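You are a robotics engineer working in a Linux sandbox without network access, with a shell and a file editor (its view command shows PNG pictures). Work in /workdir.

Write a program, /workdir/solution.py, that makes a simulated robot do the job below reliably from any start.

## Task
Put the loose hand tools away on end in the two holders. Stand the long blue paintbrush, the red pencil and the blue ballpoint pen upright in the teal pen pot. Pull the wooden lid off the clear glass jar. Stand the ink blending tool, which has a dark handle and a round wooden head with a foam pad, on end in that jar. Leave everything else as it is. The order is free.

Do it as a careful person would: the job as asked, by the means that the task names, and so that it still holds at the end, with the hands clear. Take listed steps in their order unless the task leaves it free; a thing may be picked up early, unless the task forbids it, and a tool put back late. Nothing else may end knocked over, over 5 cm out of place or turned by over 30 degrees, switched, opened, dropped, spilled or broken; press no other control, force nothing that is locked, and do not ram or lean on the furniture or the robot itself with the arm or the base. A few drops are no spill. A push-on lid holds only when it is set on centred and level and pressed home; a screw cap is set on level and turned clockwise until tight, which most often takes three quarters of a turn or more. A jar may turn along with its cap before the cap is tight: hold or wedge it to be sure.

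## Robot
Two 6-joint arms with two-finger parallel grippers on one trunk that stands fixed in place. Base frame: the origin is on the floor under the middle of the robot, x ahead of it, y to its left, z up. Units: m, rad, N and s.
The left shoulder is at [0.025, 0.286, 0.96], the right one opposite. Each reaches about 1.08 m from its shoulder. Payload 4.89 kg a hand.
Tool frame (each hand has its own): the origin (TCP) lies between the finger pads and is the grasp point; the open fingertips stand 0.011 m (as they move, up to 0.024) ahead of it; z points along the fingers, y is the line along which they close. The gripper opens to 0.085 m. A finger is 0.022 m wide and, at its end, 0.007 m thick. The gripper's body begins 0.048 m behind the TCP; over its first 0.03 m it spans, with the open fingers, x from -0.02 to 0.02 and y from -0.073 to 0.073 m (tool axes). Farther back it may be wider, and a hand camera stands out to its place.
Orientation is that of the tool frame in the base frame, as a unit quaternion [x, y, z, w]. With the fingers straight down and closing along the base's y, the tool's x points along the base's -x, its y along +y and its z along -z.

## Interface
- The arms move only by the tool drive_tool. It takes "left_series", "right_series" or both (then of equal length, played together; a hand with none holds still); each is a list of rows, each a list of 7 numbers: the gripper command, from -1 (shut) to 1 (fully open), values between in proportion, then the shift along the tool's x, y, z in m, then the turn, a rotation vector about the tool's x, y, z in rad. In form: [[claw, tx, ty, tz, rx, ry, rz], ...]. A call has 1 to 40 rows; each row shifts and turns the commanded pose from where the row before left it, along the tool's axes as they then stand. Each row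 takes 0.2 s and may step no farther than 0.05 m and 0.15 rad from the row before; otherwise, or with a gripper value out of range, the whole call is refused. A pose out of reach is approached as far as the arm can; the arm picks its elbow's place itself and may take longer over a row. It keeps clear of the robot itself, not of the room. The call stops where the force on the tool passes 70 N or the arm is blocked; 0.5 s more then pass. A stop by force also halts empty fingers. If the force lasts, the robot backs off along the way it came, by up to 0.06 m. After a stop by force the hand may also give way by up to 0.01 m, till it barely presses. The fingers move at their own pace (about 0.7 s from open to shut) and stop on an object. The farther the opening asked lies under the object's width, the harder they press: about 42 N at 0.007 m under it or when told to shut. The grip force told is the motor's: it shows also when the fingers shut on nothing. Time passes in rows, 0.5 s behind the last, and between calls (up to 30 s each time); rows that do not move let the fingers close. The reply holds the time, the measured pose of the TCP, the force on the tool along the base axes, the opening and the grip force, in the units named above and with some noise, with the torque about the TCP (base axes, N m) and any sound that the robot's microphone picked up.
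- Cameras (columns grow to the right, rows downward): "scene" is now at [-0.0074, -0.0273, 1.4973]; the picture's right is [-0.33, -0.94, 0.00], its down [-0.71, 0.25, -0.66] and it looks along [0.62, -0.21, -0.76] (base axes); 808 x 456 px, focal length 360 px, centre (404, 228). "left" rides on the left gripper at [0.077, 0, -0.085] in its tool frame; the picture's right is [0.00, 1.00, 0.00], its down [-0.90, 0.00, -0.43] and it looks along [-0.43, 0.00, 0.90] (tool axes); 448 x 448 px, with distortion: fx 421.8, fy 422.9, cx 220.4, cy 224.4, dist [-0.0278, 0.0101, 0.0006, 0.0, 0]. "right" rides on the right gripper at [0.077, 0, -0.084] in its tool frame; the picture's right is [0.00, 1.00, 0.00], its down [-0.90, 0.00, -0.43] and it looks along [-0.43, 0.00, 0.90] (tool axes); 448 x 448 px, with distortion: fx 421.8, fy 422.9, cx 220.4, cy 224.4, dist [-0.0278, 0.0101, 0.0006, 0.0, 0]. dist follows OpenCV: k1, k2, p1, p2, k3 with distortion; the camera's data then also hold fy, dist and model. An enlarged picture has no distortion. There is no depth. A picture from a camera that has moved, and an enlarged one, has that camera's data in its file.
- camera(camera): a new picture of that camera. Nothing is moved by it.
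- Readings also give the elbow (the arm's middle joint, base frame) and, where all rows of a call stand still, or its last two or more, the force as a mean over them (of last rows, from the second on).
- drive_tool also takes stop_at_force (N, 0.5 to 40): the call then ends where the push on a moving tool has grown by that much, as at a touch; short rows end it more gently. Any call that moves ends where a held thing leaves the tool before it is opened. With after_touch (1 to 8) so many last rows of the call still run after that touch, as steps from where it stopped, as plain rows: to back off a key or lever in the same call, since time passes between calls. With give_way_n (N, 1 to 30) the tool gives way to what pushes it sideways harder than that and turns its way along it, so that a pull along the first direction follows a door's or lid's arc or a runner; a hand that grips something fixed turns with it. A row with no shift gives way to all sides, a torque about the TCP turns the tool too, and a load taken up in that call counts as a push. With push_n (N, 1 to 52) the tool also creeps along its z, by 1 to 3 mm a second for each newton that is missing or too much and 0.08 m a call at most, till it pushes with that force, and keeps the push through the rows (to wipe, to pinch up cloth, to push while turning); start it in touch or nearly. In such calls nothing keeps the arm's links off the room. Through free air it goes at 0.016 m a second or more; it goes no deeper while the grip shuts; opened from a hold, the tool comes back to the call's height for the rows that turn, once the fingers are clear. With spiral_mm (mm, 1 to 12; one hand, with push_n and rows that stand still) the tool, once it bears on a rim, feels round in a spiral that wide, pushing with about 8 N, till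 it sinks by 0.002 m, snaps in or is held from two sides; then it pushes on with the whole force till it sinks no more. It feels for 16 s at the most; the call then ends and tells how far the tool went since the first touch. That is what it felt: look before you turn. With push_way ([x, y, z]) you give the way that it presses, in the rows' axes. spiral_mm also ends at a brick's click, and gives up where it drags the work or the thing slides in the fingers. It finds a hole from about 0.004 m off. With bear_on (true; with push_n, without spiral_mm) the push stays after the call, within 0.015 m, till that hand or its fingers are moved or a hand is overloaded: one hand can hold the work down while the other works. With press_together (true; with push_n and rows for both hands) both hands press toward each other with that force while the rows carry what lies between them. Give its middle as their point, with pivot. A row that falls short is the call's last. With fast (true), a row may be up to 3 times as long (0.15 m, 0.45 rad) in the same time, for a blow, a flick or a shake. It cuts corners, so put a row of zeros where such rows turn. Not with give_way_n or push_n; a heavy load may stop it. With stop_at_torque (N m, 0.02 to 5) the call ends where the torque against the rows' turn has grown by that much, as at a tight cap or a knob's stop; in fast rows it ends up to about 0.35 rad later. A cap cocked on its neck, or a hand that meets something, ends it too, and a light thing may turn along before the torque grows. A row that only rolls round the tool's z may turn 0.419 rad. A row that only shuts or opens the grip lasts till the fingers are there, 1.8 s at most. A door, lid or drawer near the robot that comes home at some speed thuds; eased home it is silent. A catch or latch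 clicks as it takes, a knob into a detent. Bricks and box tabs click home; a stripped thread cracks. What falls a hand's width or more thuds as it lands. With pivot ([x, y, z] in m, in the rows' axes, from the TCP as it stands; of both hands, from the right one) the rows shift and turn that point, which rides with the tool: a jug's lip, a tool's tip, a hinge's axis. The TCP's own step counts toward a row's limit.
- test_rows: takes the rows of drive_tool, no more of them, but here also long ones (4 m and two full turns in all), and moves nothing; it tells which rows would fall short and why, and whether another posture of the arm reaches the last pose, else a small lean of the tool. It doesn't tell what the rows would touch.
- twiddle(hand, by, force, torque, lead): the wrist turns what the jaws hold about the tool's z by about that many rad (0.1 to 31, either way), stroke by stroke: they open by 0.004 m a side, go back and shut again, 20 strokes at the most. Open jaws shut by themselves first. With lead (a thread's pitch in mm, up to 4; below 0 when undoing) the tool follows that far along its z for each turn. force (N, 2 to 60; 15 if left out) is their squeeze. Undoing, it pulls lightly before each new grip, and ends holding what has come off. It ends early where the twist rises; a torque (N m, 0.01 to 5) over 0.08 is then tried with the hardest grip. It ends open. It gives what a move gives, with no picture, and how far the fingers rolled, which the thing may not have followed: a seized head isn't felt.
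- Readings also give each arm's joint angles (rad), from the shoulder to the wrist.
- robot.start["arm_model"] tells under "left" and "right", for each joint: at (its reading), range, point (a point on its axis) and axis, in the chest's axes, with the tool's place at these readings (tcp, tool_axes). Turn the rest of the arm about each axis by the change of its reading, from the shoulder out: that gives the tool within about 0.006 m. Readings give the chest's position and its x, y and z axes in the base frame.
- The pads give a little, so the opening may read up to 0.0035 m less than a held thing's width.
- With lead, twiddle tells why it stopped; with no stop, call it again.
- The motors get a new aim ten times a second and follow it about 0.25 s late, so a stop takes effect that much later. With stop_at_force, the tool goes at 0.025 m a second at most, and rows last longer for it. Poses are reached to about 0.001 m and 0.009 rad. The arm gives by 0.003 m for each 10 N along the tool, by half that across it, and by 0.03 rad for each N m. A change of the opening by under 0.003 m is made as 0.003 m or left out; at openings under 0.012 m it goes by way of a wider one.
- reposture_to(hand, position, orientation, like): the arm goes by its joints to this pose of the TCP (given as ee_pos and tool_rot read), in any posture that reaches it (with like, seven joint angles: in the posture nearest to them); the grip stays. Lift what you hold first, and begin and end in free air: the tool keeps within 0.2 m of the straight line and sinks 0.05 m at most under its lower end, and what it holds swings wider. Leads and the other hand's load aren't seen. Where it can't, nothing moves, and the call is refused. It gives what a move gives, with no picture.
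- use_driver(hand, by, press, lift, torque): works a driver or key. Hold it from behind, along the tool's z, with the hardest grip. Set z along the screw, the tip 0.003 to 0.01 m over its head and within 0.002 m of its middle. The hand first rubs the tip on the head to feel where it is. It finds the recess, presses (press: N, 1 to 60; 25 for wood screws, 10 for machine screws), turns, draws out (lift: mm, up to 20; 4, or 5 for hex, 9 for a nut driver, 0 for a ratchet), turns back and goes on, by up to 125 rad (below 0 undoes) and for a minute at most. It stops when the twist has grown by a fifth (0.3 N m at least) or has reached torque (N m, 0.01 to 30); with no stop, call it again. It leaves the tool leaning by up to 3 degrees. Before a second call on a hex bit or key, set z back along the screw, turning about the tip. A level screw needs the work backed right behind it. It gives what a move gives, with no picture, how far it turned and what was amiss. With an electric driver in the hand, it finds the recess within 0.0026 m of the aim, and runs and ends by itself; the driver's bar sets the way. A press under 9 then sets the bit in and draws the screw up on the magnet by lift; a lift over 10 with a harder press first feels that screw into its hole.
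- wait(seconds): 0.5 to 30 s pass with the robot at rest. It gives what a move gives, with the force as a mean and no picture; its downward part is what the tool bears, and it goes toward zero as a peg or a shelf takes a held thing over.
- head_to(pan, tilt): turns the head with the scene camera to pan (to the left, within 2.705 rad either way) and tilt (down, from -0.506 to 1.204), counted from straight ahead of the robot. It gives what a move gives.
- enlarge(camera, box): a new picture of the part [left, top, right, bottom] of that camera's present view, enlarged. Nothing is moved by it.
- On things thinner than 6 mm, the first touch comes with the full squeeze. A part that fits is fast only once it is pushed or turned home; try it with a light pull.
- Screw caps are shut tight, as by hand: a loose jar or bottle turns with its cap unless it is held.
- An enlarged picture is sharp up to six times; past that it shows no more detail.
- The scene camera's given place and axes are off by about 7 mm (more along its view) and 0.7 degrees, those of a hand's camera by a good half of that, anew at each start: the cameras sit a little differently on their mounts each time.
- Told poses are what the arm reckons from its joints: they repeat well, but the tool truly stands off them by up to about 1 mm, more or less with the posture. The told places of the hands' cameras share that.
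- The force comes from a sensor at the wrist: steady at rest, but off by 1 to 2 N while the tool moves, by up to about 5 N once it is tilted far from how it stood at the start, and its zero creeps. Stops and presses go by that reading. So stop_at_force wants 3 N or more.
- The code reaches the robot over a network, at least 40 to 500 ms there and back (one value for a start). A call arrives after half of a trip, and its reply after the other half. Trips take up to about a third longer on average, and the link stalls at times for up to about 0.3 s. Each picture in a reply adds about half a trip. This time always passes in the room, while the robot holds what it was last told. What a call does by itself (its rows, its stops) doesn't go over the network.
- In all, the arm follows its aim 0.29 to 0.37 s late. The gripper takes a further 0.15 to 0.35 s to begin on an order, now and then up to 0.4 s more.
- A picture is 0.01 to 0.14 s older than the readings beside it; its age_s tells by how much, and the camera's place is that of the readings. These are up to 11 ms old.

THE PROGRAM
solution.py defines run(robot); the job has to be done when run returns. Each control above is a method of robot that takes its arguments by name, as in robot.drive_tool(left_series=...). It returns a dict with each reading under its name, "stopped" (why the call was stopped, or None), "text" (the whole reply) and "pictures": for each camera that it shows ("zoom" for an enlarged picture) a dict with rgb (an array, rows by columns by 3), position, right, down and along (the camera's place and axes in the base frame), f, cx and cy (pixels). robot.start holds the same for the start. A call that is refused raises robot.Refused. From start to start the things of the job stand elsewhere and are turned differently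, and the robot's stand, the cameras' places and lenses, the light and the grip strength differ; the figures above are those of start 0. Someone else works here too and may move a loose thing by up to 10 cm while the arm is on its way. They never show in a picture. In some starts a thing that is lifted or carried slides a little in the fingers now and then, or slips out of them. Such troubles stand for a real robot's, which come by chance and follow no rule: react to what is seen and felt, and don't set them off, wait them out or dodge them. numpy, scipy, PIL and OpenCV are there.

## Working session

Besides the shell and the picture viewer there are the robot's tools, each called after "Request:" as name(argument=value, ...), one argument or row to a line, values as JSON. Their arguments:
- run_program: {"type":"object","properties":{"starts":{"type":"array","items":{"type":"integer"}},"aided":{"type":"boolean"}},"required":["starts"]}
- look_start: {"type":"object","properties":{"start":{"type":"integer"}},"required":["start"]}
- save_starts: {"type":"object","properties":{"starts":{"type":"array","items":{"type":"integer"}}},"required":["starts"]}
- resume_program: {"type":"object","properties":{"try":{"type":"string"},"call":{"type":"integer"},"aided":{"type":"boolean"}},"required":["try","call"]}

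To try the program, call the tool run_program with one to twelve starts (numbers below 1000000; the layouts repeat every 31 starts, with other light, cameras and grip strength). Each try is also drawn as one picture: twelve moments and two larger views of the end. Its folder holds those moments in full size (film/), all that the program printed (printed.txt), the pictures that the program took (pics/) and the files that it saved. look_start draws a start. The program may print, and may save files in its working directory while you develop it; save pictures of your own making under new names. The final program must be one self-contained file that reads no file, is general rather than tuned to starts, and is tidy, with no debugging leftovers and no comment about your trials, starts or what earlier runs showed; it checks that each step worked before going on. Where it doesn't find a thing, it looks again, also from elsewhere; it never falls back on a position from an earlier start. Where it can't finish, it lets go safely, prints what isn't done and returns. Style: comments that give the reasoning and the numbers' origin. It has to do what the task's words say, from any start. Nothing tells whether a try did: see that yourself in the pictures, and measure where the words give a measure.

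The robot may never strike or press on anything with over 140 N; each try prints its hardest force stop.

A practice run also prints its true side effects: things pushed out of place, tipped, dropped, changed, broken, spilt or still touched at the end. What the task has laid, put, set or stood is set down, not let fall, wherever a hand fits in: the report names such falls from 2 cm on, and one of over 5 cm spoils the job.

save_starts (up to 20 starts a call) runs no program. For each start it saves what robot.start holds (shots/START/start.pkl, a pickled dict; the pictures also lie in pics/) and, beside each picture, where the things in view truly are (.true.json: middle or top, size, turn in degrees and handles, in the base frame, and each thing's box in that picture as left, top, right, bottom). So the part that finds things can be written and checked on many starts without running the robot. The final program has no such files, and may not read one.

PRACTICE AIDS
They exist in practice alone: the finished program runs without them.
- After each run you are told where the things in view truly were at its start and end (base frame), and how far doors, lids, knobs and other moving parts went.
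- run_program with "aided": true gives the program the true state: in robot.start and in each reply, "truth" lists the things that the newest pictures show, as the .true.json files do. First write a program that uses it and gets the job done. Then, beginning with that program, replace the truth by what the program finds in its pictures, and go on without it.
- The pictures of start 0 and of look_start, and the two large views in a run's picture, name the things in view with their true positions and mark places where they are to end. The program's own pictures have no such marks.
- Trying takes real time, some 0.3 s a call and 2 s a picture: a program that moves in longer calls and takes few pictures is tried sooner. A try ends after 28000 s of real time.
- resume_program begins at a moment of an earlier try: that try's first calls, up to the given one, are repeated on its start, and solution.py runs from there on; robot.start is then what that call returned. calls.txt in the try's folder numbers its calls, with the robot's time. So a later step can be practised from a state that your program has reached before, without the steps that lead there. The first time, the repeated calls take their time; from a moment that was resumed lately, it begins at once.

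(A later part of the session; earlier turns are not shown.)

Request:
run_program(
  starts=[300,301,302,303,304,305,306,307,308,309],
)

```text
start 300: the program ran to its end; ended at 875 s after 381 calls; force stops 0; side effects: none; picture: runs/026_start300/film.png
truly, at the start (base frame, m): art brush middle [0.878, 0.114, 0.765], turned -89.0 degrees; teal pen pot middle [0.826, -0.061, 0.809], turned -173.0 degrees; pencil middle [0.784, 0.093, 0.764], turned -124.0 degrees; pen middle [0.865, -0.385, 0.765], turned 22.0 degrees; glass storage jar middle [0.814, -0.17, 0.807], turned -112.0 degrees; ink blending tool middle [0.844, 0.31, 0.775], turned -90.0 degrees; lid middle [0.814, -0.17, 0.857], turned -112.0 degrees
truly, at the end (base frame, m): art brush middle [0.827, -0.099, 0.876], turned -79.0 degrees; teal pen pot middle [0.827, -0.065, 0.809], turned -173.0 degrees; pencil middle [0.801, -0.048, 0.849], turned 150.0 degrees; pen middle [0.841, -0.042, 0.834], turned -121.0 degrees; glass storage jar middle [0.814, -0.17, 0.807], turned -112.0 degrees; ink blending tool middle [0.813, -0.165, 0.805], turned -153.0 degrees; lid middle [0.757, -0.303, 0.773], turned -113.0 degrees
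truly, parts that move: press crank turns from 0 (shut) to 360 (open) degrees: 0 at the start, 0 to 0 on the way, 0 at the end; bottom page margin turns from -150 (shut) to 150 (open) degrees: 0 at the start, 0 to 0 on the way, 0 at the end; lower page margin turns from -150 (shut) to 150 (open) degrees: -0 at the start, -0 to -0 on the way, -0 at the end; embossing folder lid turns from 0 (shut) to 78 (open) degrees: -0 at the start, -0 to -0 on the way, -0 at the end; press bed slides from 0 (shut) to 165 (open) mm: 0 at the start, 0 to 0 on the way, 0 at the end
Could not stand the ink blending tool in the jar: the ink blending tool cannot be brought into the jar
The job is done.
calls 381 pics 76 real 1169 cpu 104

start 301: the program ran to its end; ended at 854 s after 414 calls; force stops 0; side effects: none; picture: runs/026_start301/film.png
truly, at the start (base frame, m): art brush middle [0.838, 0.201, 0.765], turned -7.0 degrees; teal pen pot middle [0.863, -0.15, 0.809], turned -146.0 degrees; pencil middle [0.673, -0.059, 0.764], turned -50.0 degrees; pen middle [0.668, -0.485, 0.765], turned -113.0 degrees; glass storage jar middle [0.689, -0.205, 0.807], turned -22.0 degrees; ink blending tool middle [0.794, 0.26, 0.775], turned -90.0 degrees; lid middle [0.689, -0.205, 0.857], turned -22.0 degrees
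truly, at the end (base frame, m): art brush middle [0.862, -0.186, 0.876], turned -80.0 degrees; teal pen pot middle [0.862, -0.151, 0.809], turned -145.0 degrees; pencil middle [0.837, -0.134, 0.849], turned 148.0 degrees; pen middle [0.874, -0.126, 0.834], turned -124.0 degrees; glass storage jar middle [0.688, -0.206, 0.807], turned -23.0 degrees; ink blending tool middle [0.686, -0.202, 0.805], turned -142.0 degrees
truly, parts that move: embossing folder lid turns from 0 (shut) to 78 (open) degrees: -0 at the start, -0 to -0 on the way, -0 at the end; press bed slides from 0 (shut) to 165 (open) mm: 0 at the start, 0 to 0 on the way, 0 at the end; press crank turns from 0 (shut) to 360 (open) degrees: 0 at the start, 0 to 0 on the way, 0 at the end; bottom page margin turns from -150 (shut) to 150 (open) degrees: 0 at the start, 0 to 0 on the way, 0 at the end; lower page margin turns from -150 (shut) to 150 (open) degrees: -0 at the start, -0 to -0 on the way, -0 at the end
Could not stand the paintbrush in the pot: the right arm was stopped: stopped in row 13 (right hand): the held thing left the tool; the commanded pose is now the measured one
The job is done.
calls 414 pics 81 real 1202 cpu 115

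start 302: the program ran to its end; ended at 782 s after 394 calls; force stops 0; side effects: none; picture: runs/026_start302/film.png
truly, at the start (base frame, m): art brush middle [0.81, 0.2, 0.765], turned 0.0 degrees; teal pen pot middle [0.775, -0.087, 0.809], turned 17.0 degrees; pencil middle [0.65, 0.302, 0.764], turned -96.0 degrees; pen middle [0.634, -0.496, 0.765], turned -155.0 degrees; glass storage jar middle [0.683, -0.326, 0.807], turned 107.0 degrees; ink blending tool middle [0.744, 0.26, 0.775], turned -90.0 degrees; lid middle [0.683, -0.326, 0.857], turned 107.0 degrees
truly, at the end (base frame, m): art brush middle [0.774, -0.123, 0.857], turned -90.0 degrees; teal pen pot middle [0.773, -0.093, 0.809], turned 15.0 degrees; pencil middle [0.743, -0.101, 0.849], turned -150.0 degrees; pen middle [0.782, -0.068, 0.834], turned -96.0 degrees; glass storage jar middle [0.682, -0.326, 0.807], turned 107.0 degrees; ink blending tool middle [0.679, -0.323, 0.805], turned -125.0 degrees
truly, parts that move: embossing folder lid turns from 0 (shut) to 78 (open) degrees: -0 at the start, -0 to -0 on the way, -0 at the end; press bed slides from 0 (shut) to 165 (open) mm: 0 at the start, 0 to 0 on the way, 0 at the end; press crank turns from 0 (shut) to 360 (open) degrees: 0 at the start, 0 to 0 on the way, 0 at the end; bottom page margin turns from -150 (shut) to 150 (open) degrees: 0 at the start, 0 to 0 on the way, 0 at the end; lower page margin turns from -150 (shut) to 150 (open) degrees: -0 at the start, -0 to -0 on the way, -0 at the end
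The job is done.
calls 394 pics 75 real 1113 cpu 108

start 303: the program ran to its end; ended at 919 s after 450 calls; force stops 0; side effects: none; picture: runs/026_start303/film.png
truly, at the start (base frame, m): art brush middle [0.895, 0.114, 0.765], turned -95.0 degrees; teal pen pot middle [0.672, -0.017, 0.809], turned 20.0 degrees; pencil middle [0.701, 0.159, 0.764], turned -85.0 degrees; pen middle [0.762, -0.115, 0.765], turned 178.0 degrees; glass storage jar middle [0.868, -0.396, 0.807], turned -7.0 degrees; ink blending tool middle [0.794, 0.36, 0.775], turned -90.0 degrees
truly, at the end (base frame, m): art brush middle [0.69, -0.053, 0.875], turned -47.0 degrees; teal pen pot middle [0.672, -0.022, 0.809], turned 18.0 degrees; pencil middle [0.646, -0.038, 0.849], turned -145.0 degrees; pen middle [0.672, 0.005, 0.834], turned -93.0 degrees; glass storage jar middle [0.866, -0.397, 0.807], turned -6.0 degrees; ink blending tool middle [0.867, -0.388, 0.805], turned -141.0 degrees; lid middle [0.71, -0.479, 0.773], turned -7.0 degrees
truly, parts that move: bottom page margin turns from -150 (shut) to 150 (open) degrees: 0 at the start, 0 to 0 on the way, 0 at the end; lower page margin turns from -150 (shut) to 150 (open) degrees: -0 at the start, -0 to -0 on the way, -0 at the end; embossing folder lid turns from 0 (shut) to 78 (open) degrees: -0 at the start, -0 to -0 on the way, -0 at the end; press bed slides from 0 (shut) to 165 (open) mm: 0 at the start, 0 to 0 on the way, 0 at the end; press crank turns from 0 (shut) to 360 (open) degrees: 0 at the start, 0 to 0 on the way, 0 at the end; punch catch drawer slides from 0 (shut) to 100 (open) mm: 0 at the start, 0 to 0 on the way, 0 at the end
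Could not stand the paintbrush in the pot: the left arm was stopped: stopped in row 5 (left hand): the held thing left the tool; the commanded pose is now the measured one
The job is done.
calls 450 pics 86 real 1249 cpu 109

start 304: the program ran to its end; ended at 804 s after 367 calls; force stops 0; side effects: none; picture: runs/026_start304/film.png
truly, at the start (base frame, m): art brush middle [0.793, 0.017, 0.765], turned 91.0 degrees; teal pen pot middle [0.679, -0.086, 0.809], turned 92.0 degrees; pencil middle [0.692, 0.028, 0.764], turned -27.0 degrees; pen middle [0.694, -0.252, 0.765], turned 137.0 degrees; glass storage jar middle [0.783, -0.466, 0.807], turned -34.0 degrees; ink blending tool middle [0.794, 0.31, 0.775], turned -90.0 degrees; lid middle [0.783, -0.466, 0.857], turned -34.0 degrees
truly, at the end (base frame, m): art brush middle [0.679, -0.125, 0.876], turned -78.0 degrees; teal pen pot middle [0.679, -0.089, 0.809], turned 90.0 degrees; pencil middle [0.652, -0.074, 0.849], turned 144.0 degrees; pen middle [0.702, -0.078, 0.834], turned -150.0 degrees; glass storage jar middle [0.781, -0.467, 0.807], turned -34.0 degrees; ink blending tool middle [0.784, -0.465, 0.805], turned -156.0 degrees; lid middle [0.708, -0.629, 0.773], turned -34.0 degrees
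truly, parts that move: bottom page margin turns from -150 (shut) to 150 (open) degrees: 0 at the start, 0 to 0 on the way, 0 at the end; lower page margin turns from -150 (shut) to 150 (open) degrees: -0 at the start, -0 to -0 on the way, -0 at the end; leaf tape end turns from -70 (shut) to 70 (open) degrees: 0 at the start, 0 to 0 on the way, 0 at the end; embossing folder lid turns from 0 (shut) to 78 (open) degrees: -0 at the start, -0 to -0 on the way, -0 at the end; press bed slides from 0 (shut) to 165 (open) mm: 0 at the start, 0 to 0 on the way, 0 at the end; press crank turns from 0 (shut) to 360 (open) degrees: 0 at the start, 0 to 0 on the way, 0 at the end
The job is done.
calls 367 pics 74 real 1068 cpu 104

start 305: the program ran to its end; ended at 801 s after 345 calls; force stops 0; side effects: none; picture: runs/026_start305/film.png
truly, at the start (base frame, m): art brush middle [0.858, 0.17, 0.765], turned -117.0 degrees; teal pen pot middle [0.72, -0.081, 0.809], turned 40.0 degrees; pencil middle [0.688, 0.352, 0.764], turned 113.0 degrees; pen middle [0.732, -0.564, 0.765], turned 127.0 degrees; glass storage jar middle [0.79, -0.202, 0.807], turned -19.0 degrees; ink blending tool middle [0.794, 0.31, 0.775], turned -90.0 degrees; lid middle [0.79, -0.202, 0.857], turned -19.0 degrees
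truly, at the end (base frame, m): art brush middle [0.72, -0.12, 0.876], turned -95.0 degrees; teal pen pot middle [0.719, -0.083, 0.809], turned 39.0 degrees; pencil middle [0.75, -0.086, 0.849], turned -4.0 degrees; pen middle [0.717, -0.057, 0.834], turned -88.0 degrees; glass storage jar middle [0.791, -0.202, 0.807], turned -19.0 degrees; ink blending tool middle [0.783, -0.193, 0.805], turned -126.0 degrees; lid middle [0.712, -0.335, 0.773], turned -19.0 degrees
truly, parts that move: press crank turns from 0 (shut) to 360 (open) degrees: 0 at the start, 0 to 0 on the way, 0 at the end; bottom page margin turns from -150 (shut) to 150 (open) degrees: 0 at the start, 0 to 0 on the way, 0 at the end; lower page margin turns from -150 (shut) to 150 (open) degrees: -0 at the start, -0 to -0 on the way, -0 at the end; embossing folder lid turns from 0 (shut) to 78 (open) degrees: -0 at the start, -0 to -0 on the way, -0 at the end; press bed slides from 0 (shut) to 165 (open) mm: 0 at the start, 0 to 0 on the way, 0 at the end; punch catch drawer slides from 0 (shut) to 100 (open) mm: 0 at the start, 0 to 0 on the way, 0 at the end; steel roller turns from 0 (shut) to 360 (open) degrees: 0 at the start, 0 to 0 on the way, 0 at the end
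The job is done.
calls 345 pics 69 real 1091 cpu 90

start 306: the program ran to its end; ended at 861 s after 345 calls; force stops 0; side effects: none; picture: runs/026_start306/film.png
truly, at the start (base frame, m): art brush middle [0.881, 0.036, 0.765], turned -88.0 degrees; teal pen pot middle [0.799, -0.051, 0.809], turned 73.0 degrees; pencil middle [0.663, 0.149, 0.764], turned 109.0 degrees; pen middle [0.708, -0.381, 0.765], turned 5.0 degrees; glass storage jar middle [0.679, -0.096, 0.807], turned -28.0 degrees; ink blending tool middle [0.794, 0.36, 0.775], turned -90.0 degrees; lid middle [0.679, -0.096, 0.857], turned -28.0 degrees
truly, at the end (base frame, m): art brush middle [0.796, -0.089, 0.876], turned -77.0 degrees; teal pen pot middle [0.799, -0.055, 0.809], turned 73.0 degrees; pencil middle [0.772, -0.038, 0.849], turned 147.0 degrees; pen middle [0.815, -0.034, 0.834], turned -127.0 degrees; glass storage jar middle [0.68, -0.096, 0.807], turned -28.0 degrees; ink blending tool middle [0.68, -0.092, 0.805], turned -127.0 degrees
truly, parts that move: bottom page margin turns from -150 (shut) to 150 (open) degrees: 0 at the start, 0 to 0 on the way, 0 at the end; lower page margin turns from -150 (shut) to 150 (open) degrees: -0 at the start, -0 to -0 on the way, -0 at the end; embossing folder lid turns from 0 (shut) to 78 (open) degrees: -0 at the start, -0 to -0 on the way, -0 at the end; press bed slides from 0 (shut) to 165 (open) mm: 0 at the start, 0 to 0 on the way, 0 at the end; press crank turns from 0 (shut) to 360 (open) degrees: 0 at the start, 0 to 0 on the way, 0 at the end
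The job is done.
calls 345 pics 69 real 1146 cpu 88

start 307: the program ran to its end; ended at 855 s after 413 calls; force stops 0; side effects: none; picture: runs/026_start307/film.png
truly, at the start (base frame, m): art brush middle [0.911, 0.11, 0.765], turned 65.0 degrees; teal pen pot middle [0.886, -0.266, 0.809], turned -72.0 degrees; pencil middle [0.746, 0.06, 0.764], turned 19.0 degrees; pen middle [0.819, -0.169, 0.765], turned 16.0 degrees; glass storage jar middle [0.739, -0.378, 0.807], turned 158.0 degrees; ink blending tool middle [0.844, 0.31, 0.775], turned -90.0 degrees; lid middle [0.739, -0.378, 0.857], turned 158.0 degrees
truly, at the end (base frame, m): art brush middle [0.887, -0.306, 0.876], turned -79.0 degrees; teal pen pot middle [0.885, -0.272, 0.809], turned -71.0 degrees; pencil middle [0.854, -0.273, 0.849], turned -179.0 degrees; pen middle [0.887, -0.245, 0.834], turned -89.0 degrees; glass storage jar middle [0.739, -0.382, 0.807], turned 158.0 degrees; ink blending tool middle [0.737, -0.382, 0.805], turned 129.0 degrees
truly, parts that move: press crank turns from 0 (shut) to 360 (open) degrees: 0 at the start, 0 to 0 on the way, 0 at the end; bottom page margin turns from -150 (shut) to 150 (open) degrees: 0 at the start, 0 to 0 on the way, 0 at the end; lower page margin turns from -150 (shut) to 150 (open) degrees: -0 at the start, -0 to -0 on the way, -0 at the end; embossing folder lid turns from 0 (shut) to 78 (open) degrees: -0 at the start, -0 to -0 on the way, -0 at the end; press bed slides from 0 (shut) to 165 (open) mm: 0 at the start, 0 to 0 on the way, 0 at the end; punch catch drawer slides from 0 (shut) to 100 (open) mm: 0 at the start, 0 to 0 on the way, 0 at the end
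The job is done.
calls 413 pics 80 real 1135 cpu 100

start 308: the program ran to its end; ended at 773 s after 355 calls; force stops 0; side effects: none; picture: runs/026_start308/film.png
truly, at the start (base frame, m): art brush middle [0.842, 0.181, 0.765], turned 57.0 degrees; teal pen pot middle [0.862, -0.051, 0.809], turned 82.0 degrees; pencil middle [0.683, 0.199, 0.764], turned 50.0 degrees; pen middle [0.693, -0.295, 0.765], turned 99.0 degrees; glass storage jar middle [0.781, -0.216, 0.807], turned 101.0 degrees; ink blending tool middle [0.794, 0.36, 0.775], turned -90.0 degrees; lid middle [0.781, -0.216, 0.857], turned 101.0 degrees
truly, at the end (base frame, m): art brush middle [0.849, 0.058, 0.876], turned 81.0 degrees; teal pen pot middle [0.848, 0.023, 0.809], turned 79.0 degrees; pencil middle [0.88, 0.023, 0.849], turned -6.0 degrees; pen middle [0.851, -0.004, 0.834], turned 86.0 degrees; glass storage jar middle [0.779, -0.216, 0.807], turned 102.0 degrees; ink blending tool middle [0.782, -0.209, 0.805], turned -127.0 degrees
truly, parts that move: bottom page margin turns from -150 (shut) to 150 (open) degrees: 0 at the start, 0 to 0 on the way, 0 at the end; lower page margin turns from -150 (shut) to 150 (open) degrees: -0 at the start, -0 to -0 on the way, -0 at the end; embossing folder lid turns from 0 (shut) to 78 (open) degrees: -0 at the start, -0 to -0 on the way, -0 at the end; press bed slides from 0 (shut) to 165 (open) mm: 0 at the start, 0 to 0 on the way, 0 at the end; press crank turns from 0 (shut) to 360 (open) degrees: 0 at the start, 0 to 0 on the way, 0 at the end
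The job is done.
calls 355 pics 71 real 1124 cpu 92

start 309: the program ran to its end; ended at 897 s after 431 calls; force stops 0; side effects: none; picture: runs/026_start309/film.png
truly, at the start (base frame, m): art brush middle [0.858, 0.214, 0.765], turned -121.0 degrees; teal pen pot middle [0.683, -0.081, 0.809], turned 63.0 degrees; pencil middle [0.735, 0.223, 0.764], turned 85.0 degrees; pen middle [0.793, -0.397, 0.765], turned 109.0 degrees; glass storage jar middle [0.869, 0.002, 0.807], turned 77.0 degrees; ink blending tool middle [0.794, 0.36, 0.775], turned -90.0 degrees
truly, at the end (base frame, m): art brush middle [0.681, -0.119, 0.876], turned -83.0 degrees; teal pen pot middle [0.683, -0.083, 0.809], turned 62.0 degrees; pencil middle [0.652, -0.085, 0.849], turned 180.0 degrees; pen middle [0.698, -0.061, 0.834], turned -125.0 degrees; glass storage jar middle [0.869, 0.004, 0.807], turned 74.0 degrees; ink blending tool middle [0.869, 0.006, 0.805], turned -141.0 degrees
truly, parts that move: bottom page margin turns from -150 (shut) to 150 (open) degrees: 0 at the start, 0 to 0 on the way, 0 at the end; lower page margin turns from -150 (shut) to 150 (open) degrees: -0 at the start, -0 to -0 on the way, -0 at the end; embossing folder lid turns from 0 (shut) to 78 (open) degrees: -0 at the start, -0 to -0 on the way, -0 at the end; press bed slides from 0 (shut) to 165 (open) mm: 0 at the start, 0 to 0 on the way, 0 at the end; press crank turns from 0 (shut) to 360 (open) degrees: 0 at the start, 0 to 0 on the way, 0 at the end; punch catch drawer slides from 0 (shut) to 100 (open) mm: 0 at the start, 0 to 0 on the way, 0 at the end
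Could not stand the paintbrush in the pot: the left arm was stopped: stopped in row 5 (left hand): the held thing left the tool; the commanded pose is now the measured one
Could not stand the paintbrush in the pot: the left arm was stopped: stopped in row 6 (left hand): the held thing left the tool; the commanded pose is now the measured one
The job is done.
calls 431 pics 86 real 1232 cpu 126
```

View /workdir/runs/026_start302/film.png

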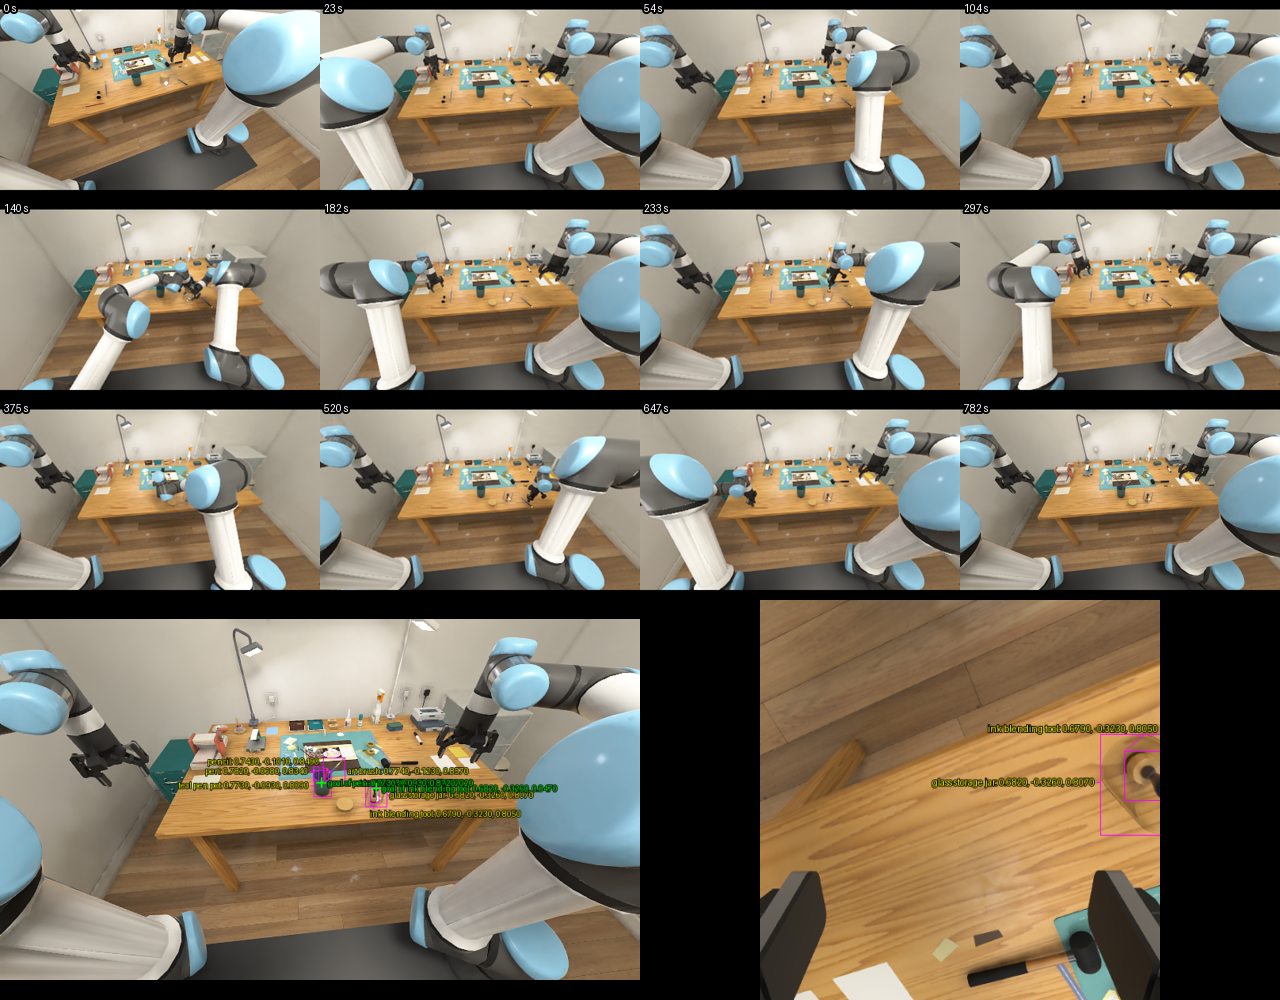

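```bash
cd /workdir; grep -v ' pic ' runs/026_start302/trace.txt | sed -n '/PUT_AWAY paintbrush/,$p' | cut -c1-170 | head -120
```

```text
150   281 PUT_AWAY paintbrush
153   289   can pot [0.91] [ 0.7741 -0.0865]  reach 0.2
158   297   tools paintb 0.98  | pencil 0.67  1.1s
160   301   handover paintbrush left @0.085 t0.0 f1 [0.7103 0.2038 0.8199] slant -0.85 roll 3.1 3.6s
160   301 PICK paintbrush 
163   308   again paintbrush 0.83  moved [-0.  -0.2  0. ]
166   315   stop stopped in row 10 (left hand): the force on the tool changed []
166   315   feel left True short [-0.  -0.   5.3] last 10 F [0.1 0.  0.3]
168   318   grip left 0.000 -> 0.0071
171   324 TAKE paintbrush  
176   336   feel right False short [-0.1 -0.4  0. ] last 5 F [ 1.9 -1.2 -0.1]
177   337   grip right 0.000 -> 0.0093
178   339   grip left 0.031 -> 0.0313
181   344 INSERT right
186   355   can pot [0.9] [ 0.7756 -0.0851]  reach 0.12
186   355   held paintbrush 0.9 foot moved [2.3 0.  3.1] swing 1.3  prior 
191   374   stop stopped in row 26 (right hand): the force on the tool change []
191   374   feel right True short [ 1.1  0.1 26.5] last 50 F [0.2 1.  0.3]
193   379   grip right 0.030 -> 0.0304
204   400   upright paintbrush 0.66 lean 34  prior 
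207   405   can pot [0.91] [ 0.7744 -0.0908]  reach 0.2
217   421   upright paintbrush 0.66 lean 34  prior 
219   427 TAKE paintbrush 
224   438   feel right False short [ 0.5 -0.2  0.3] last 5 F [ 0.4  0.2 -0.4]
225   439   grip right 0.000 -> 0.0087
227   445 INSERT right
232   453   can pot [0.89] [ 0.7737 -0.0876]  reach 0.12
232   453   held paintbrush 0.88 foot moved [ 1.7  0.  -2.1] swing 1.2  prior 
237   473   stop stopped in row 27 (right hand): the force on the tool change []
237   473   feel right True short [-1.   0.1 25.5] last 50 F [0.1 1.2 0.1]
239   478   grip right 0.030 -> 0.0304
250   495   upright paintbrush 0.66 lean 9  prior 
255   500   strip 0.574 0.859
255   500   can pot [0.0, 0.81, 0.55] [ 0.7719 -0.0936]  reach 0.03
255   500   can jar [0.89, 0.89, 0.0] [ 0.681  -0.3294]  reach 0.03
255   500   can lid [0.75, 0.79, 0.0] [ 0.6526 -0.1841]  reach 0.03
255   500   tools pencil 0.98  | pen 0.87  1.7s
255   500 PUT_AWAY pen
258   507   can pot [0.9] [ 0.7726 -0.0923]  reach 0.2
261   511   tools pen 0.96  0.3s
263   514   handover pen right @0.048 t0.0 f1 [ 0.624  -0.499   0.8371] slant 0.55 roll 4.7 3.2s
263   514 PICK pen 
266   520   again pen 0.95  moved [-0.3  0.7  0. ]
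269   526   stop stopped in row 8 (right hand): the force on the tool changed []
269   526   feel right True short [-0.3 -0.2  5.5] last 10 F [-0.2 -0.4  1. ]
271   530   grip right 0.000 -> 0.0099
274   536 TAKE pen  
279   549   feel left False short [-0.4 -0.2  0.5] last 5 F [-4.1  1.1  0.2]
280   550   grip left 0.000 -> 0.0099
281   552   grip right 0.033 -> 0.0341
284   558 INSERT left
289   568   can pot [0.92] [ 0.7766 -0.0882]  reach 0.12
289   568   held pen 0.76 foot moved [ 0.3  0.  -1.6] swing 0.5  prior 
295   591   stop stopped in row 28 (left hand): the force on the tool changed []
295   591   feel left True short [-0.2  0.5 24.6] last 50 F [-0.9  0.9  1. ]
297   596   grip left 0.032 -> 0.0319
308   614   upright paintbrush 0.67 lean 9  prior 
308   614   upright pen 1.0 lean 9  prior 
313   621   strip 0.574 0.859
313   621   can pot [0.0, 0.75, 0.49] [ 0.772  -0.0945]  reach 0.03
313   621   can jar [0.88, 0.88, 0.0] [ 0.6812 -0.3293]  reach 0.03
313   621   can lid [0.75, 0.79, 0.0] [ 0.6524 -0.1841]  reach 0.03
313   621   tools pencil 0.98  0.7s
313   621 PUT_AWAY pencil
316   627   can pot [0.85] [ 0.7725 -0.093 ]  reach 0.2
321   634   tools pencil 0.98  0.4s
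323   637   handover pencil left @0.065 t0.0 f1 [0.624 0.351 0.82 ] slant 0.55 roll 0.0 5.0s
323   637 PICK pencil 
326   646   again pencil 0.98  moved [ 1.  -0.1  0. ]
329   653   stop stopped in row 9 (left hand): the force on the tool changed  []
329   653   feel left True short [0.4 0.5 5.4] last 10 F [-0.9  0.   0.3]
331   656   grip left 0.000 -> 0.0071
334   659 TAKE pencil  
339   671   feel right False short [-0.2  0.3  0.8] last 5 F [ 3.  -0.9 -2.7]
340   673   grip right 0.000 -> 0.0071
341   674   grip left 0.031 -> 0.0313
344   680 INSERT right
349   692   can pot [0.75] [ 0.7743 -0.0916]  reach 0.12
349   692   held pencil 0.8 foot moved [-0.4  0.   2.7] swing 0.4  prior 
355   716   stop stopped in row 26 (right hand): the force on the tool change []
355   716   feel right True short [-0.7 -0.1 25.1] last 50 F [0.1 0.1 1.1]
357   722   grip right 0.030 -> 0.0301
368   740   upright paintbrush 0.72 lean 34  prior 
368   740   upright pencil 0.95 lean 10  prior 
368   740   upright pen 0.99 lean 10  prior 
373   748   strip 0.574 0.859
373   748   can pot [0.01, 0.64, 0.48] [ 0.7732 -0.0934]  reach 0.03
373   748   can jar [0.87, 0.88, 0.0] [ 0.6805 -0.3287]  reach 0.03
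373   748   can lid [0.75, 0.8, 0.0] [ 0.6528 -0.1841]  reach 0.03
373   748   tools  0.0s
373   748 CHECK
381   762   upright ink blending tool 0.73 lean 14  prior 
389   773   upright paintbrush 0.71 lean 34  prior 
389   773   upright pencil 0.96 lean 10  prior 
389   773   upright pen 0.99 lean 10  prior 
394   781   strip 0.574 0.859
394   781   can pot [0.01, 0.63, 0.48] [ 0.7732 -0.0934]  reach 0.03
394   781   can jar [0.89, 0.89, 0.0] [ 0.6811 -0.3294]  reach 0.03
394   781   can lid [0.75, 0.78, 0.0] [ 0.6523 -0.184 ]  reach 0.03
394   781   tools  0.0s
```

```bash
cd /workdir; grep -v ' pic ' runs/026_start300/trace.txt | sed -n '/PUT_AWAY ink/,/PUT_AWAY paint/p' | cut -c1-170 | head -70; echo; grep -E 'can pot|PUT|INSERT|TROUBLE|feel' runs/026_start308/trace.txt | cut -c1-130
```

```text
 91   193 PUT_AWAY ink blending tool
 94   204   can jar [0.93] [ 0.8126 -0.1679]  reach 0.2
 99   213   tools ink bl 0.99  1.6s
101   219   handover ink blending tool left @0.016 t0.0 f1 [0.8389 0.3024 0.8255] slant -0.00 roll 1.6 1.8s
101   219 PICK ink blending tool 
104   225   again ink blending tool 0.94  moved [ 0.  -0.3  0. ]
107   233   stop stopped in row 10 (left hand): the force on the tool changed []
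107   233   feel left True short [-0.5  0.4  5.3] last 10 F [ 0.1 -0.4  1.3]
109   237   grip left 0.000 -> 0.0313
112   246 TAKE ink blending tool  
117   260   feel right False short [-0.2 -0.3  0. ] last 5 F [1.2 2.7 1.3]
118   262   grip right 0.000 -> 0.0236
119   264   grip left 0.056 -> 0.0559
122   272 INSERT right
127   284   can jar [0.81] [ 0.8174 -0.1705]  reach 0.12
127   284   held ink blending tool 0.69 foot moved [14.4  0.  -8.4] swing 13.4  prior 
129   290 TROUBLE in insert the ink blending tool cannot be brought into the jar
129   290 TROUBLE in put_away the ink blending tool cannot be brought into the jar
129   290 LET_GO left
130   294 LET_GO right
135   304   stop stopped in row 13 (right hand): the force on the tool change []
135   304   feel right True short [-0.2  0.4 81.3] last 0 F [0.4 0.7 1.2]
136   306   grip right 0.035 -> 0.0348
142   313   strip 0.676 0.961
142   313   can pot [0.0, 0.87, 0.88] [ 0.8274 -0.0594]  reach 0.03
142   313   can jar [0.49, 0.86, 0.0] [ 0.8155 -0.171 ]  reach 0.03
142   313   can lid [0.73, 0.76, 0.0] [ 0.7562 -0.3036]  reach 0.03
142   313   tools pencil 0.97  | ink bl up 0.97  | pen 0.95  | paintb 0.9  6.8s
142   313 PUT_AWAY ink blending tool
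145   326   can jar [0.77] [ 0.8157 -0.1683]  reach 0.2
148   331   tools ink bl up 0.87  | pen 0.78  1.7s
150   337 TAKE ink blending tool 
153   342   again ink blending tool 0.54  moved [-0.1  1.   0. ]
156   350   feel right False short [-0.2  0.5  0.4] last 5 F [-0.1  0.7  0.2]
157   352   grip right 0.000 -> 0.0236
159   356 INSERT right
164   366   can jar [0.93] [ 0.8136 -0.1705]  reach 0.12
164   366   held ink blending tool 0.79 foot moved [-1.4  0.  -0.3] swing 0.0  prior 
169   385   stop stopped in row 26 (right hand): the force on the tool change []
169   385   feel right True short [-0.4  0.7 26.5] last 50 F [0.1 0.6 0.9]
171   388   grip right 0.031 -> 0.0320
182   411   upright ink blending tool 0.7 lean 5  prior 
187   417   strip 0.676 0.961
187   417   can pot [0.0, 0.88, 0.88] [ 0.8274 -0.0595]  reach 0.03
187   417   can jar [0.51, 0.88, 0.0] [ 0.8141 -0.1704]  reach 0.03
187   417   can lid [0.73, 0.77, 0.0] [ 0.7562 -0.3036]  reach 0.03
187   417   tools pencil 0.97  | pen 0.94  | paintb 0.9  5.5s
187   417 PUT_AWAY paintbrush

  9     7   can pot [0.17, 0.89, 0.89] [ 0.8579 -0.0443]  reach 2.0
 52    88   can pot [0.88] [ 0.861  -0.0508]  reach 0.2
 55    93   can pot [0.88] [ 0.8568 -0.0435]  reach 0.06
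 58    93   can pot [0.0, 0.89, 0.89] [ 0.8623 -0.0516]  reach 0.03
 68   125   feel left False short [-0.2  0.1  0.5] last 23 F [ 0.  -2.4  0.3]
 74   144   feel right False short [-0.1 -0.5 -0.1] last 45 F [-1.2 -0.4 -2.2]
 84   168   feel left True short [ 0.5  0.2 12. ] last 24 F [-0.5 -1.1  1.2]
 91   177   can pot [0.0, 0.89, 0.89] [ 0.8621 -0.0515]  reach 0.03
 91   177 PUT_AWAY ink blending tool
107   213   feel left True short [-0.1  0.3  4.9] last 10 F [-0.5 -0.6  1.7]
117   236   feel right False short [-0.5 -0.2  0.4] last 5 F [-0.7 -0.4 -1.3]
122   246 INSERT right
132   274   feel right True short [-0.8  0.3 26.7] last 50 F [ 0.4 -0.1 -0.1]
150   304   can pot [0.0, 0.89, 0.89] [ 0.8623 -0.0516]  reach 0.03
150   304 PUT_AWAY paintbrush
153   315   can pot [0.88] [ 0.8614 -0.0506]  reach 0.2
164   344   feel right True short [-0.6 -0.   5.1] last 10 F [-0.3 -0.1 -1. ]
174   363   feel left False short [ 0.   0.7 -0.2] last 5 F [-0.4  0.2 -0.4]
179   374 INSERT left
184   386   can pot [0.96] [0.8504 0.0226]  reach 0.12
187   390   can pot [0.88] [0.8501 0.0218]  reach 0.2
194   402   can pot [0.96] [0.8487 0.0204]  reach 0.12
199   421   feel left True short [ 0.  -0.3 25.7] last 50 F [-0.6 -3.6  1.9]
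217   452   can pot [0.0, 0.86, 0.85] [0.8503 0.0246]  reach 0.03
217   452 PUT_AWAY pen
220   460   can pot [0.96] [0.8501 0.0226]  reach 0.2
231   486   feel right True short [-0.1 -0.2  5.2] last 10 F [-0.6 -0.5  0.5]
241   513   feel left False short [-0.7 -0.2 -0.1] last 5 F [-0.4 -4.9  1.3]
246   522 INSERT left
251   534   can pot [0.88] [0.8502 0.0252]  reach 0.12
257   559   feel left True short [ 0.5 -0.7 25. ] last 50 F [-0.7 -3.3  1.8]
275   592   can pot [0.0, 0.79, 0.78] [0.8494 0.0242]  reach 0.03
275   592 PUT_AWAY pencil
278   600   can pot [0.83] [0.8496 0.0222]  reach 0.2
289   623   feel left True short [-0.  -0.   4.9] last 10 F [-0.3 -0.6  0.3]
299   649   feel right False short [-0.3 -0.2  0.3] last 5 F [-0.2 -0.3 -1.7]
304   660 INSERT right
310   676   can pot [0.82] [0.8501 0.0225]  reach 0.12
316   700   feel right True short [ 2.1 -0.4 25.1] last 50 F [-0.4  0.  -1.3]
334   735   can pot [0.0, 0.72, 0.71] [0.8477 0.0242]  reach 0.03
355   772   can pot [0.0, 0.72, 0.71] [0.848  0.0242]  reach 0.03
```

```bash
cd /workdir; grep -v ' pic ' runs/024_start229/trace.txt | grep -E 'PUT|TAKE|INSERT|TROUBLE|upright|grip|held|STRAI|CHECK' | cut -c1-170 | sed -n '/PUT_AWAY paint/,$p' | head -90; for r in runs/025* runs/026*; do echo $r $(grep -E 'upright (paint|pen)|PUT_AWAY' $r/trace.txt | sed -n '/PUT_AWAY paint/,$p' | awk '{if($3=="PUT_AWAY") printf "| "; else printf "%s%s ", substr($4,1,4), $7}'); done
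```

```text
267   600 PUT_AWAY paintbrush
283   636   grip left 0.000 -> 0.0000
283   636 TROUBLE in pick the paintbrush is not in the left hand
283   636 TROUBLE in put_away the paintbrush is not in the left hand
284   638   grip left 0.012 -> 0.0120
293   652 PUT_AWAY paintbrush
309   687   grip left 0.000 -> 0.0072
312   693 TAKE paintbrush  
318   708   grip right 0.000 -> 0.0093
319   710   grip left 0.031 -> 0.0312
322   717 INSERT right
327   730   held paintbrush 0.89 foot moved [1.2 0.  0.2] swing 0.7 err[-0.   1.1 -0.1] prior err[ 0.2  1.  -0.5]
334   758   grip right 0.030 -> 0.0303
345   784   upright paintbrush 0.8 lean 10 err[ 0.6  0.6 -1.1] prior err[ 0.1  0.6 -0.4]
345   784   upright pencil 0.95 lean 34 err[ 1.6  3.5 -1.1] prior err[ -3.5 -43.8  13.3]
345   784   upright pen 1.0 lean 7 err[0.7 0.3 0.5] prior err[ 1.6 -5.1  0.5]
350   792 PUT_AWAY pencil
361   816   upright paintbrush 0.83 lean 10 err[-1.4 -2.2 -1.3] prior err[-2.3  2.4 -1.1]
361   816   upright pencil 0.79 lean 32 err[-0.4  5.4  0.8] prior err[-1.2  5.4 -1.1]
361   816   upright pen 0.97 lean 6 err[-0.1 -0.1  0.6] prior err[-2.1  2.1  0.5]
363   824 TAKE pencil 
369   839   grip left 0.000 -> 0.0096
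371   845 INSERT left
376   857   held pencil 0.78 foot moved [-1.  0.  3.] swing 0.8 err[-0.4  3.   0.6] prior err[-1.5  2.4  2.7]
382   883 TROUBLE in insert the left hand met something too soon on its way down
382   883 TROUBLE in put_away the left hand met something too soon on its way down
390   906   grip left 0.020 -> 0.0204
396   914 PUT_AWAY pencil
412   952   grip left 0.000 -> 0.0000
412   952 TROUBLE in pick the pencil is not in the left hand
412   952 TROUBLE in put_away the pencil is not in the left hand
413   955   grip left 0.012 -> 0.0120
422   970 PUT_AWAY pencil
438  1008   grip left 0.000 -> 0.0069
442  1021 TAKE pencil  
448  1038   grip right 0.000 -> 0.0075
449  1040   grip left 0.031 -> 0.0309
452  1046 INSERT right
457  1056   held pencil 0.78 foot moved [-0.5  0.  -1.5] swing 0.1 err[0.9 1.1 2.4] prior err[1.  1.2 0.8]
465  1087   grip right 0.030 -> 0.0291
476  1110   upright paintbrush 0.37 lean 31 err[ 246.  -434.7  855.1] prior err[ 207.  -427.8  869.7]
476  1110   upright pencil 0.94 lean 5 err[-1.2 -1.2 -0.3] prior err[ 0.4 -0.4 -0.7]
476  1110   upright pen 0.96 lean 33 err[2.  0.6 0.4] prior err[18.3  1.3 11.6]
480  1119   upright paintbrush 0.27 lean 20 err[ 202.3 -450.6  864.6] prior err[ 207.  -427.8  869.7]
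480  1119   upright pencil 0.95 lean 6 err[ 0.7 -1.2 -0.5] prior err[-1.2 -1.2 -0.3]
480  1119   upright pen 0.69 lean 32 err[ 1.1 -0.2  0.9] prior err[2.  0.6 0.4]
480  1119 TROUBLE in put_away not seen in the pot: paintbrush
539  1233   upright paintbrush 0.29 lean 10 err[ 209.  -476.9  869.7] prior err[ 224.5 -455.8  871.5]
539  1233   upright pencil 0.93 lean 6 err[-1.4 -0.9 -0.5] prior err[ 0.7 -1.2 -0.5]
539  1233   upright pen 0.89 lean 33 err[1.7 0.2 0.8] prior err[ 1.1 -0.2  0.9]
543  1241   upright paintbrush 0.34 lean 23 err[ 202.  -453.5  862.2] prior err[ 224.5 -455.8  871.5]
543  1241   upright pencil 0.93 lean 6 err[-1.8 -0.9 -0.4] prior err[-1.4 -0.9 -0.5]
543  1241   upright pen 0.71 lean 33 err[-0.2 -0.2  0.8] prior err[1.7 0.2 0.8]
604  1353   upright paintbrush 0.39 lean 10 err[ 216.6 -485.   869.9] prior err[ 224.5 -455.8  871.5]
604  1353   upright pencil 0.95 lean 6 err[-0.4 -0.1 -0.5] prior err[-1.8 -0.9 -0.4]
604  1353   upright pen 0.96 lean 33 err[3.1 0.8 0.2] prior err[-0.2 -0.2  0.8]
610  1367   upright paintbrush 0.34 lean 24 err[ 202.1 -453.9  862. ] prior err[ 224.5 -455.8  871.5]
610  1367   upright pencil 0.92 lean 6 err[-1.3 -0.8 -0.5] prior err[-0.4 -0.1 -0.5]
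610  1367   upright pen 0.73 lean 27 err[4.9 2.6 4.4] prior err[3.1 0.8 0.2]
673  1485   upright paintbrush 0.31 lean 13 err[ 212.1 -472.5  868.8] prior err[ 224.5 -455.8  871.5]
673  1485   upright pencil 0.93 lean 6 err[-1.2 -1.  -0.5] prior err[-1.3 -0.8 -0.5]
673  1485   upright pen 0.9 lean 33 err[0.7 0.1 0.6] prior err[4.9 2.6 4.4]
677  1494   upright paintbrush 0.33 lean 24 err[ 202.1 -453.7  862. ] prior err[ 224.5 -455.8  871.5]
677  1494   upright pencil 0.93 lean 6 err[-1.6 -0.7 -0.4] prior err[-1.2 -1.  -0.5]
677  1494   upright pen 0.7 lean 33 err[-0.2 -0.   0.8] prior err[0.7 0.1 0.6]
686  1514 PUT_AWAY paintbrush
745  1623   upright paintbrush 0.38 lean 9 err[ 226.2 -490.1  870.2] prior err[ 223.4 -457.8  871.5]
745  1623   upright pencil 0.95 lean 5 err[-1.1 -2.8 -0.3] prior err[-2.7 -2.7 -0.4]
745  1623   upright pen 0.89 lean 34 err[ 0.5 -1.2  0. ] prior err[-1.3 -2.1  0.8]
749  1632   upright paintbrush 0.34 lean 23 err[ 200.4 -454.3  862.5] prior err[ 223.4 -457.8  871.5]
749  1632   upright pencil 0.93 lean 6 err[-2.2 -0.5 -0.4] prior err[-1.1 -2.8 -0.3]
749  1632   upright pen 0.72 lean 32 err[ 1.4 -0.2  1. ] prior err[ 0.5 -1.2  0. ]
749  1632 TROUBLE in put_away not seen in the pot: paintbrush
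758  1653 PUT_AWAY paintbrush
811  1762   upright paintbrush 0.37 lean 17 err[ 246.5 -481.1  866.6] prior err[ 223.4 -457.8  871.5]
811  1762   upright pencil 0.97 lean 5 err[-0.1 -1.3 -0.3] prior err[-2.2 -0.5 -0.4]
811  1762   upright pen 0.95 lean 34 err[ 2.4 -1.  -0.1] prior err[ 1.4 -0.2  1. ]
817  1776   upright paintbrush 0.34 lean 23 err[ 201.8 -453.3  862.4] prior err[ 223.4 -457.8  871.5]
817  1776   upright pencil 0.93 lean 6 err[-1.4 -0.9 -0.5] prior err[-0.1 -1.3 -0.3]
817  1776   upright pen 0.86 lean 34 err[ 2.5 -0.8 -0.3] prior err[ 2.4 -1.  -0.1]
817  1776 TROUBLE in put_away not seen in the pot: paintbrush
884  1909   upright paintbrush 0.35 lean 14 err[ 199.3 -473.9  868.3] prior err[ 223.4 -457.8  871.5]
884  1909   upright pencil 0.93 lean 6 err[-1.9 -1.1 -0.5] prior err[-1.4 -0.9 -0.5]
884  1909   upright pen 0.9 lean 33 err[ 1.7 -1.3  0.3] prior err[ 2.5 -0.8 -0.3]
888  1918   upright paintbrush 0.3 lean 24 err[ 200.5 -454.7  862.1] prior err[ 223.4 -457.8  871.5]
888  1918   upright pencil 0.93 lean 6 err[-1.8 -0.7 -0.5] prior err[-1.9 -1.1 -0.5]
888  1918   upright pen 0.7 lean 33 err[ 0.1 -0.3  0.8] prior err[ 1.7 -1.3  0.3]
949  2030   upright paintbrush 0.41 lean 9 err[ 220.2 -482.4  870.2] prior err[ 223.4 -457.8  871.5]
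949  2030   upright pencil 0.95 lean 4 err[-1.4 -1.8 -0.3] prior err[-1.8 -0.7 -0.5]
949  2030   upright pen 0.45 lean 33 err[-1.2  3.3  0.3] prior err[ 0.1 -0.3  0.8]
runs/025_start250 | | pain32 pain33 pain5 | | | pain12 pen10 | pain28 penc10 pen6 pain35 penc8 pen8 pain33 penc10 pen7
runs/025_start252 | pain5 | pain5 pen9 | pain5 penc11 pen8 pain4 penc11 pen9
runs/025_start259 | pain6 | pain5 pen9 | pain5 penc9 pen11 pain10 penc9 pen10
runs/025_start260 | pain5 | pain4 pen10 | pain10 penc12 pen10 pain10 penc13 pen9
runs/025_start262 | pain6 | pain5 pen10 | pain5 penc9 pen8 pain5 penc9 pen8
runs/025_start267 | | | pain5 | pain6 pen11 | pain5 penc9 pen7 pain7 penc10 pen14
runs/025_start268 | pain9 | pain9 pen8 | pain9 penc8 pen8 pain8 penc8 pen8
runs/025_start276 | pain34 pain34 pain5 | pain5 pen10 | pain5 penc8 pen7 pain6 penc8 pen7
runs/026_start300 | pain4 | pain4 pen9 | pain5 penc9 pen9 pain7 penc9 pen9
runs/026_start301 | | pain5 | pain4 pen9 | pain5 penc9 pen9 pain6 penc8 pen9
runs/026_start302 | pain34 pain34 pain9 | pain9 pen9 | pain34 penc10 pen10 pain34 penc10 pen10
runs/026_start303 | | pain34 pain34 pain7 | pain8 pen10 | pain9 penc8 pen9 pain8 penc7 pen9
runs/026_start304 | pain6 | pain6 pen11 | pain6 penc7 pen10 pain11 penc6 pen11
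runs/026_start305 | pain4 | pain4 pen13 | pain9 penc11 pen11 pain8 penc10 pen11
runs/026_start306 | pain8 | pain5 pen9 | pain5 penc11 pen9 pain5 penc10 pen9
runs/026_start307 | pain34 pain34 pain6 | pain6 pen10 | pain6 penc8 pen6 pain5 penc8 pen6
runs/026_start308 | pain5 | pain5 pen10 | pain6 penc9 pen8 pain9 penc10 pen8
runs/026_start309 | | | pain9 | pain7 pen11 | pain6 penc8 pen10 pain9 penc9 pen10
```

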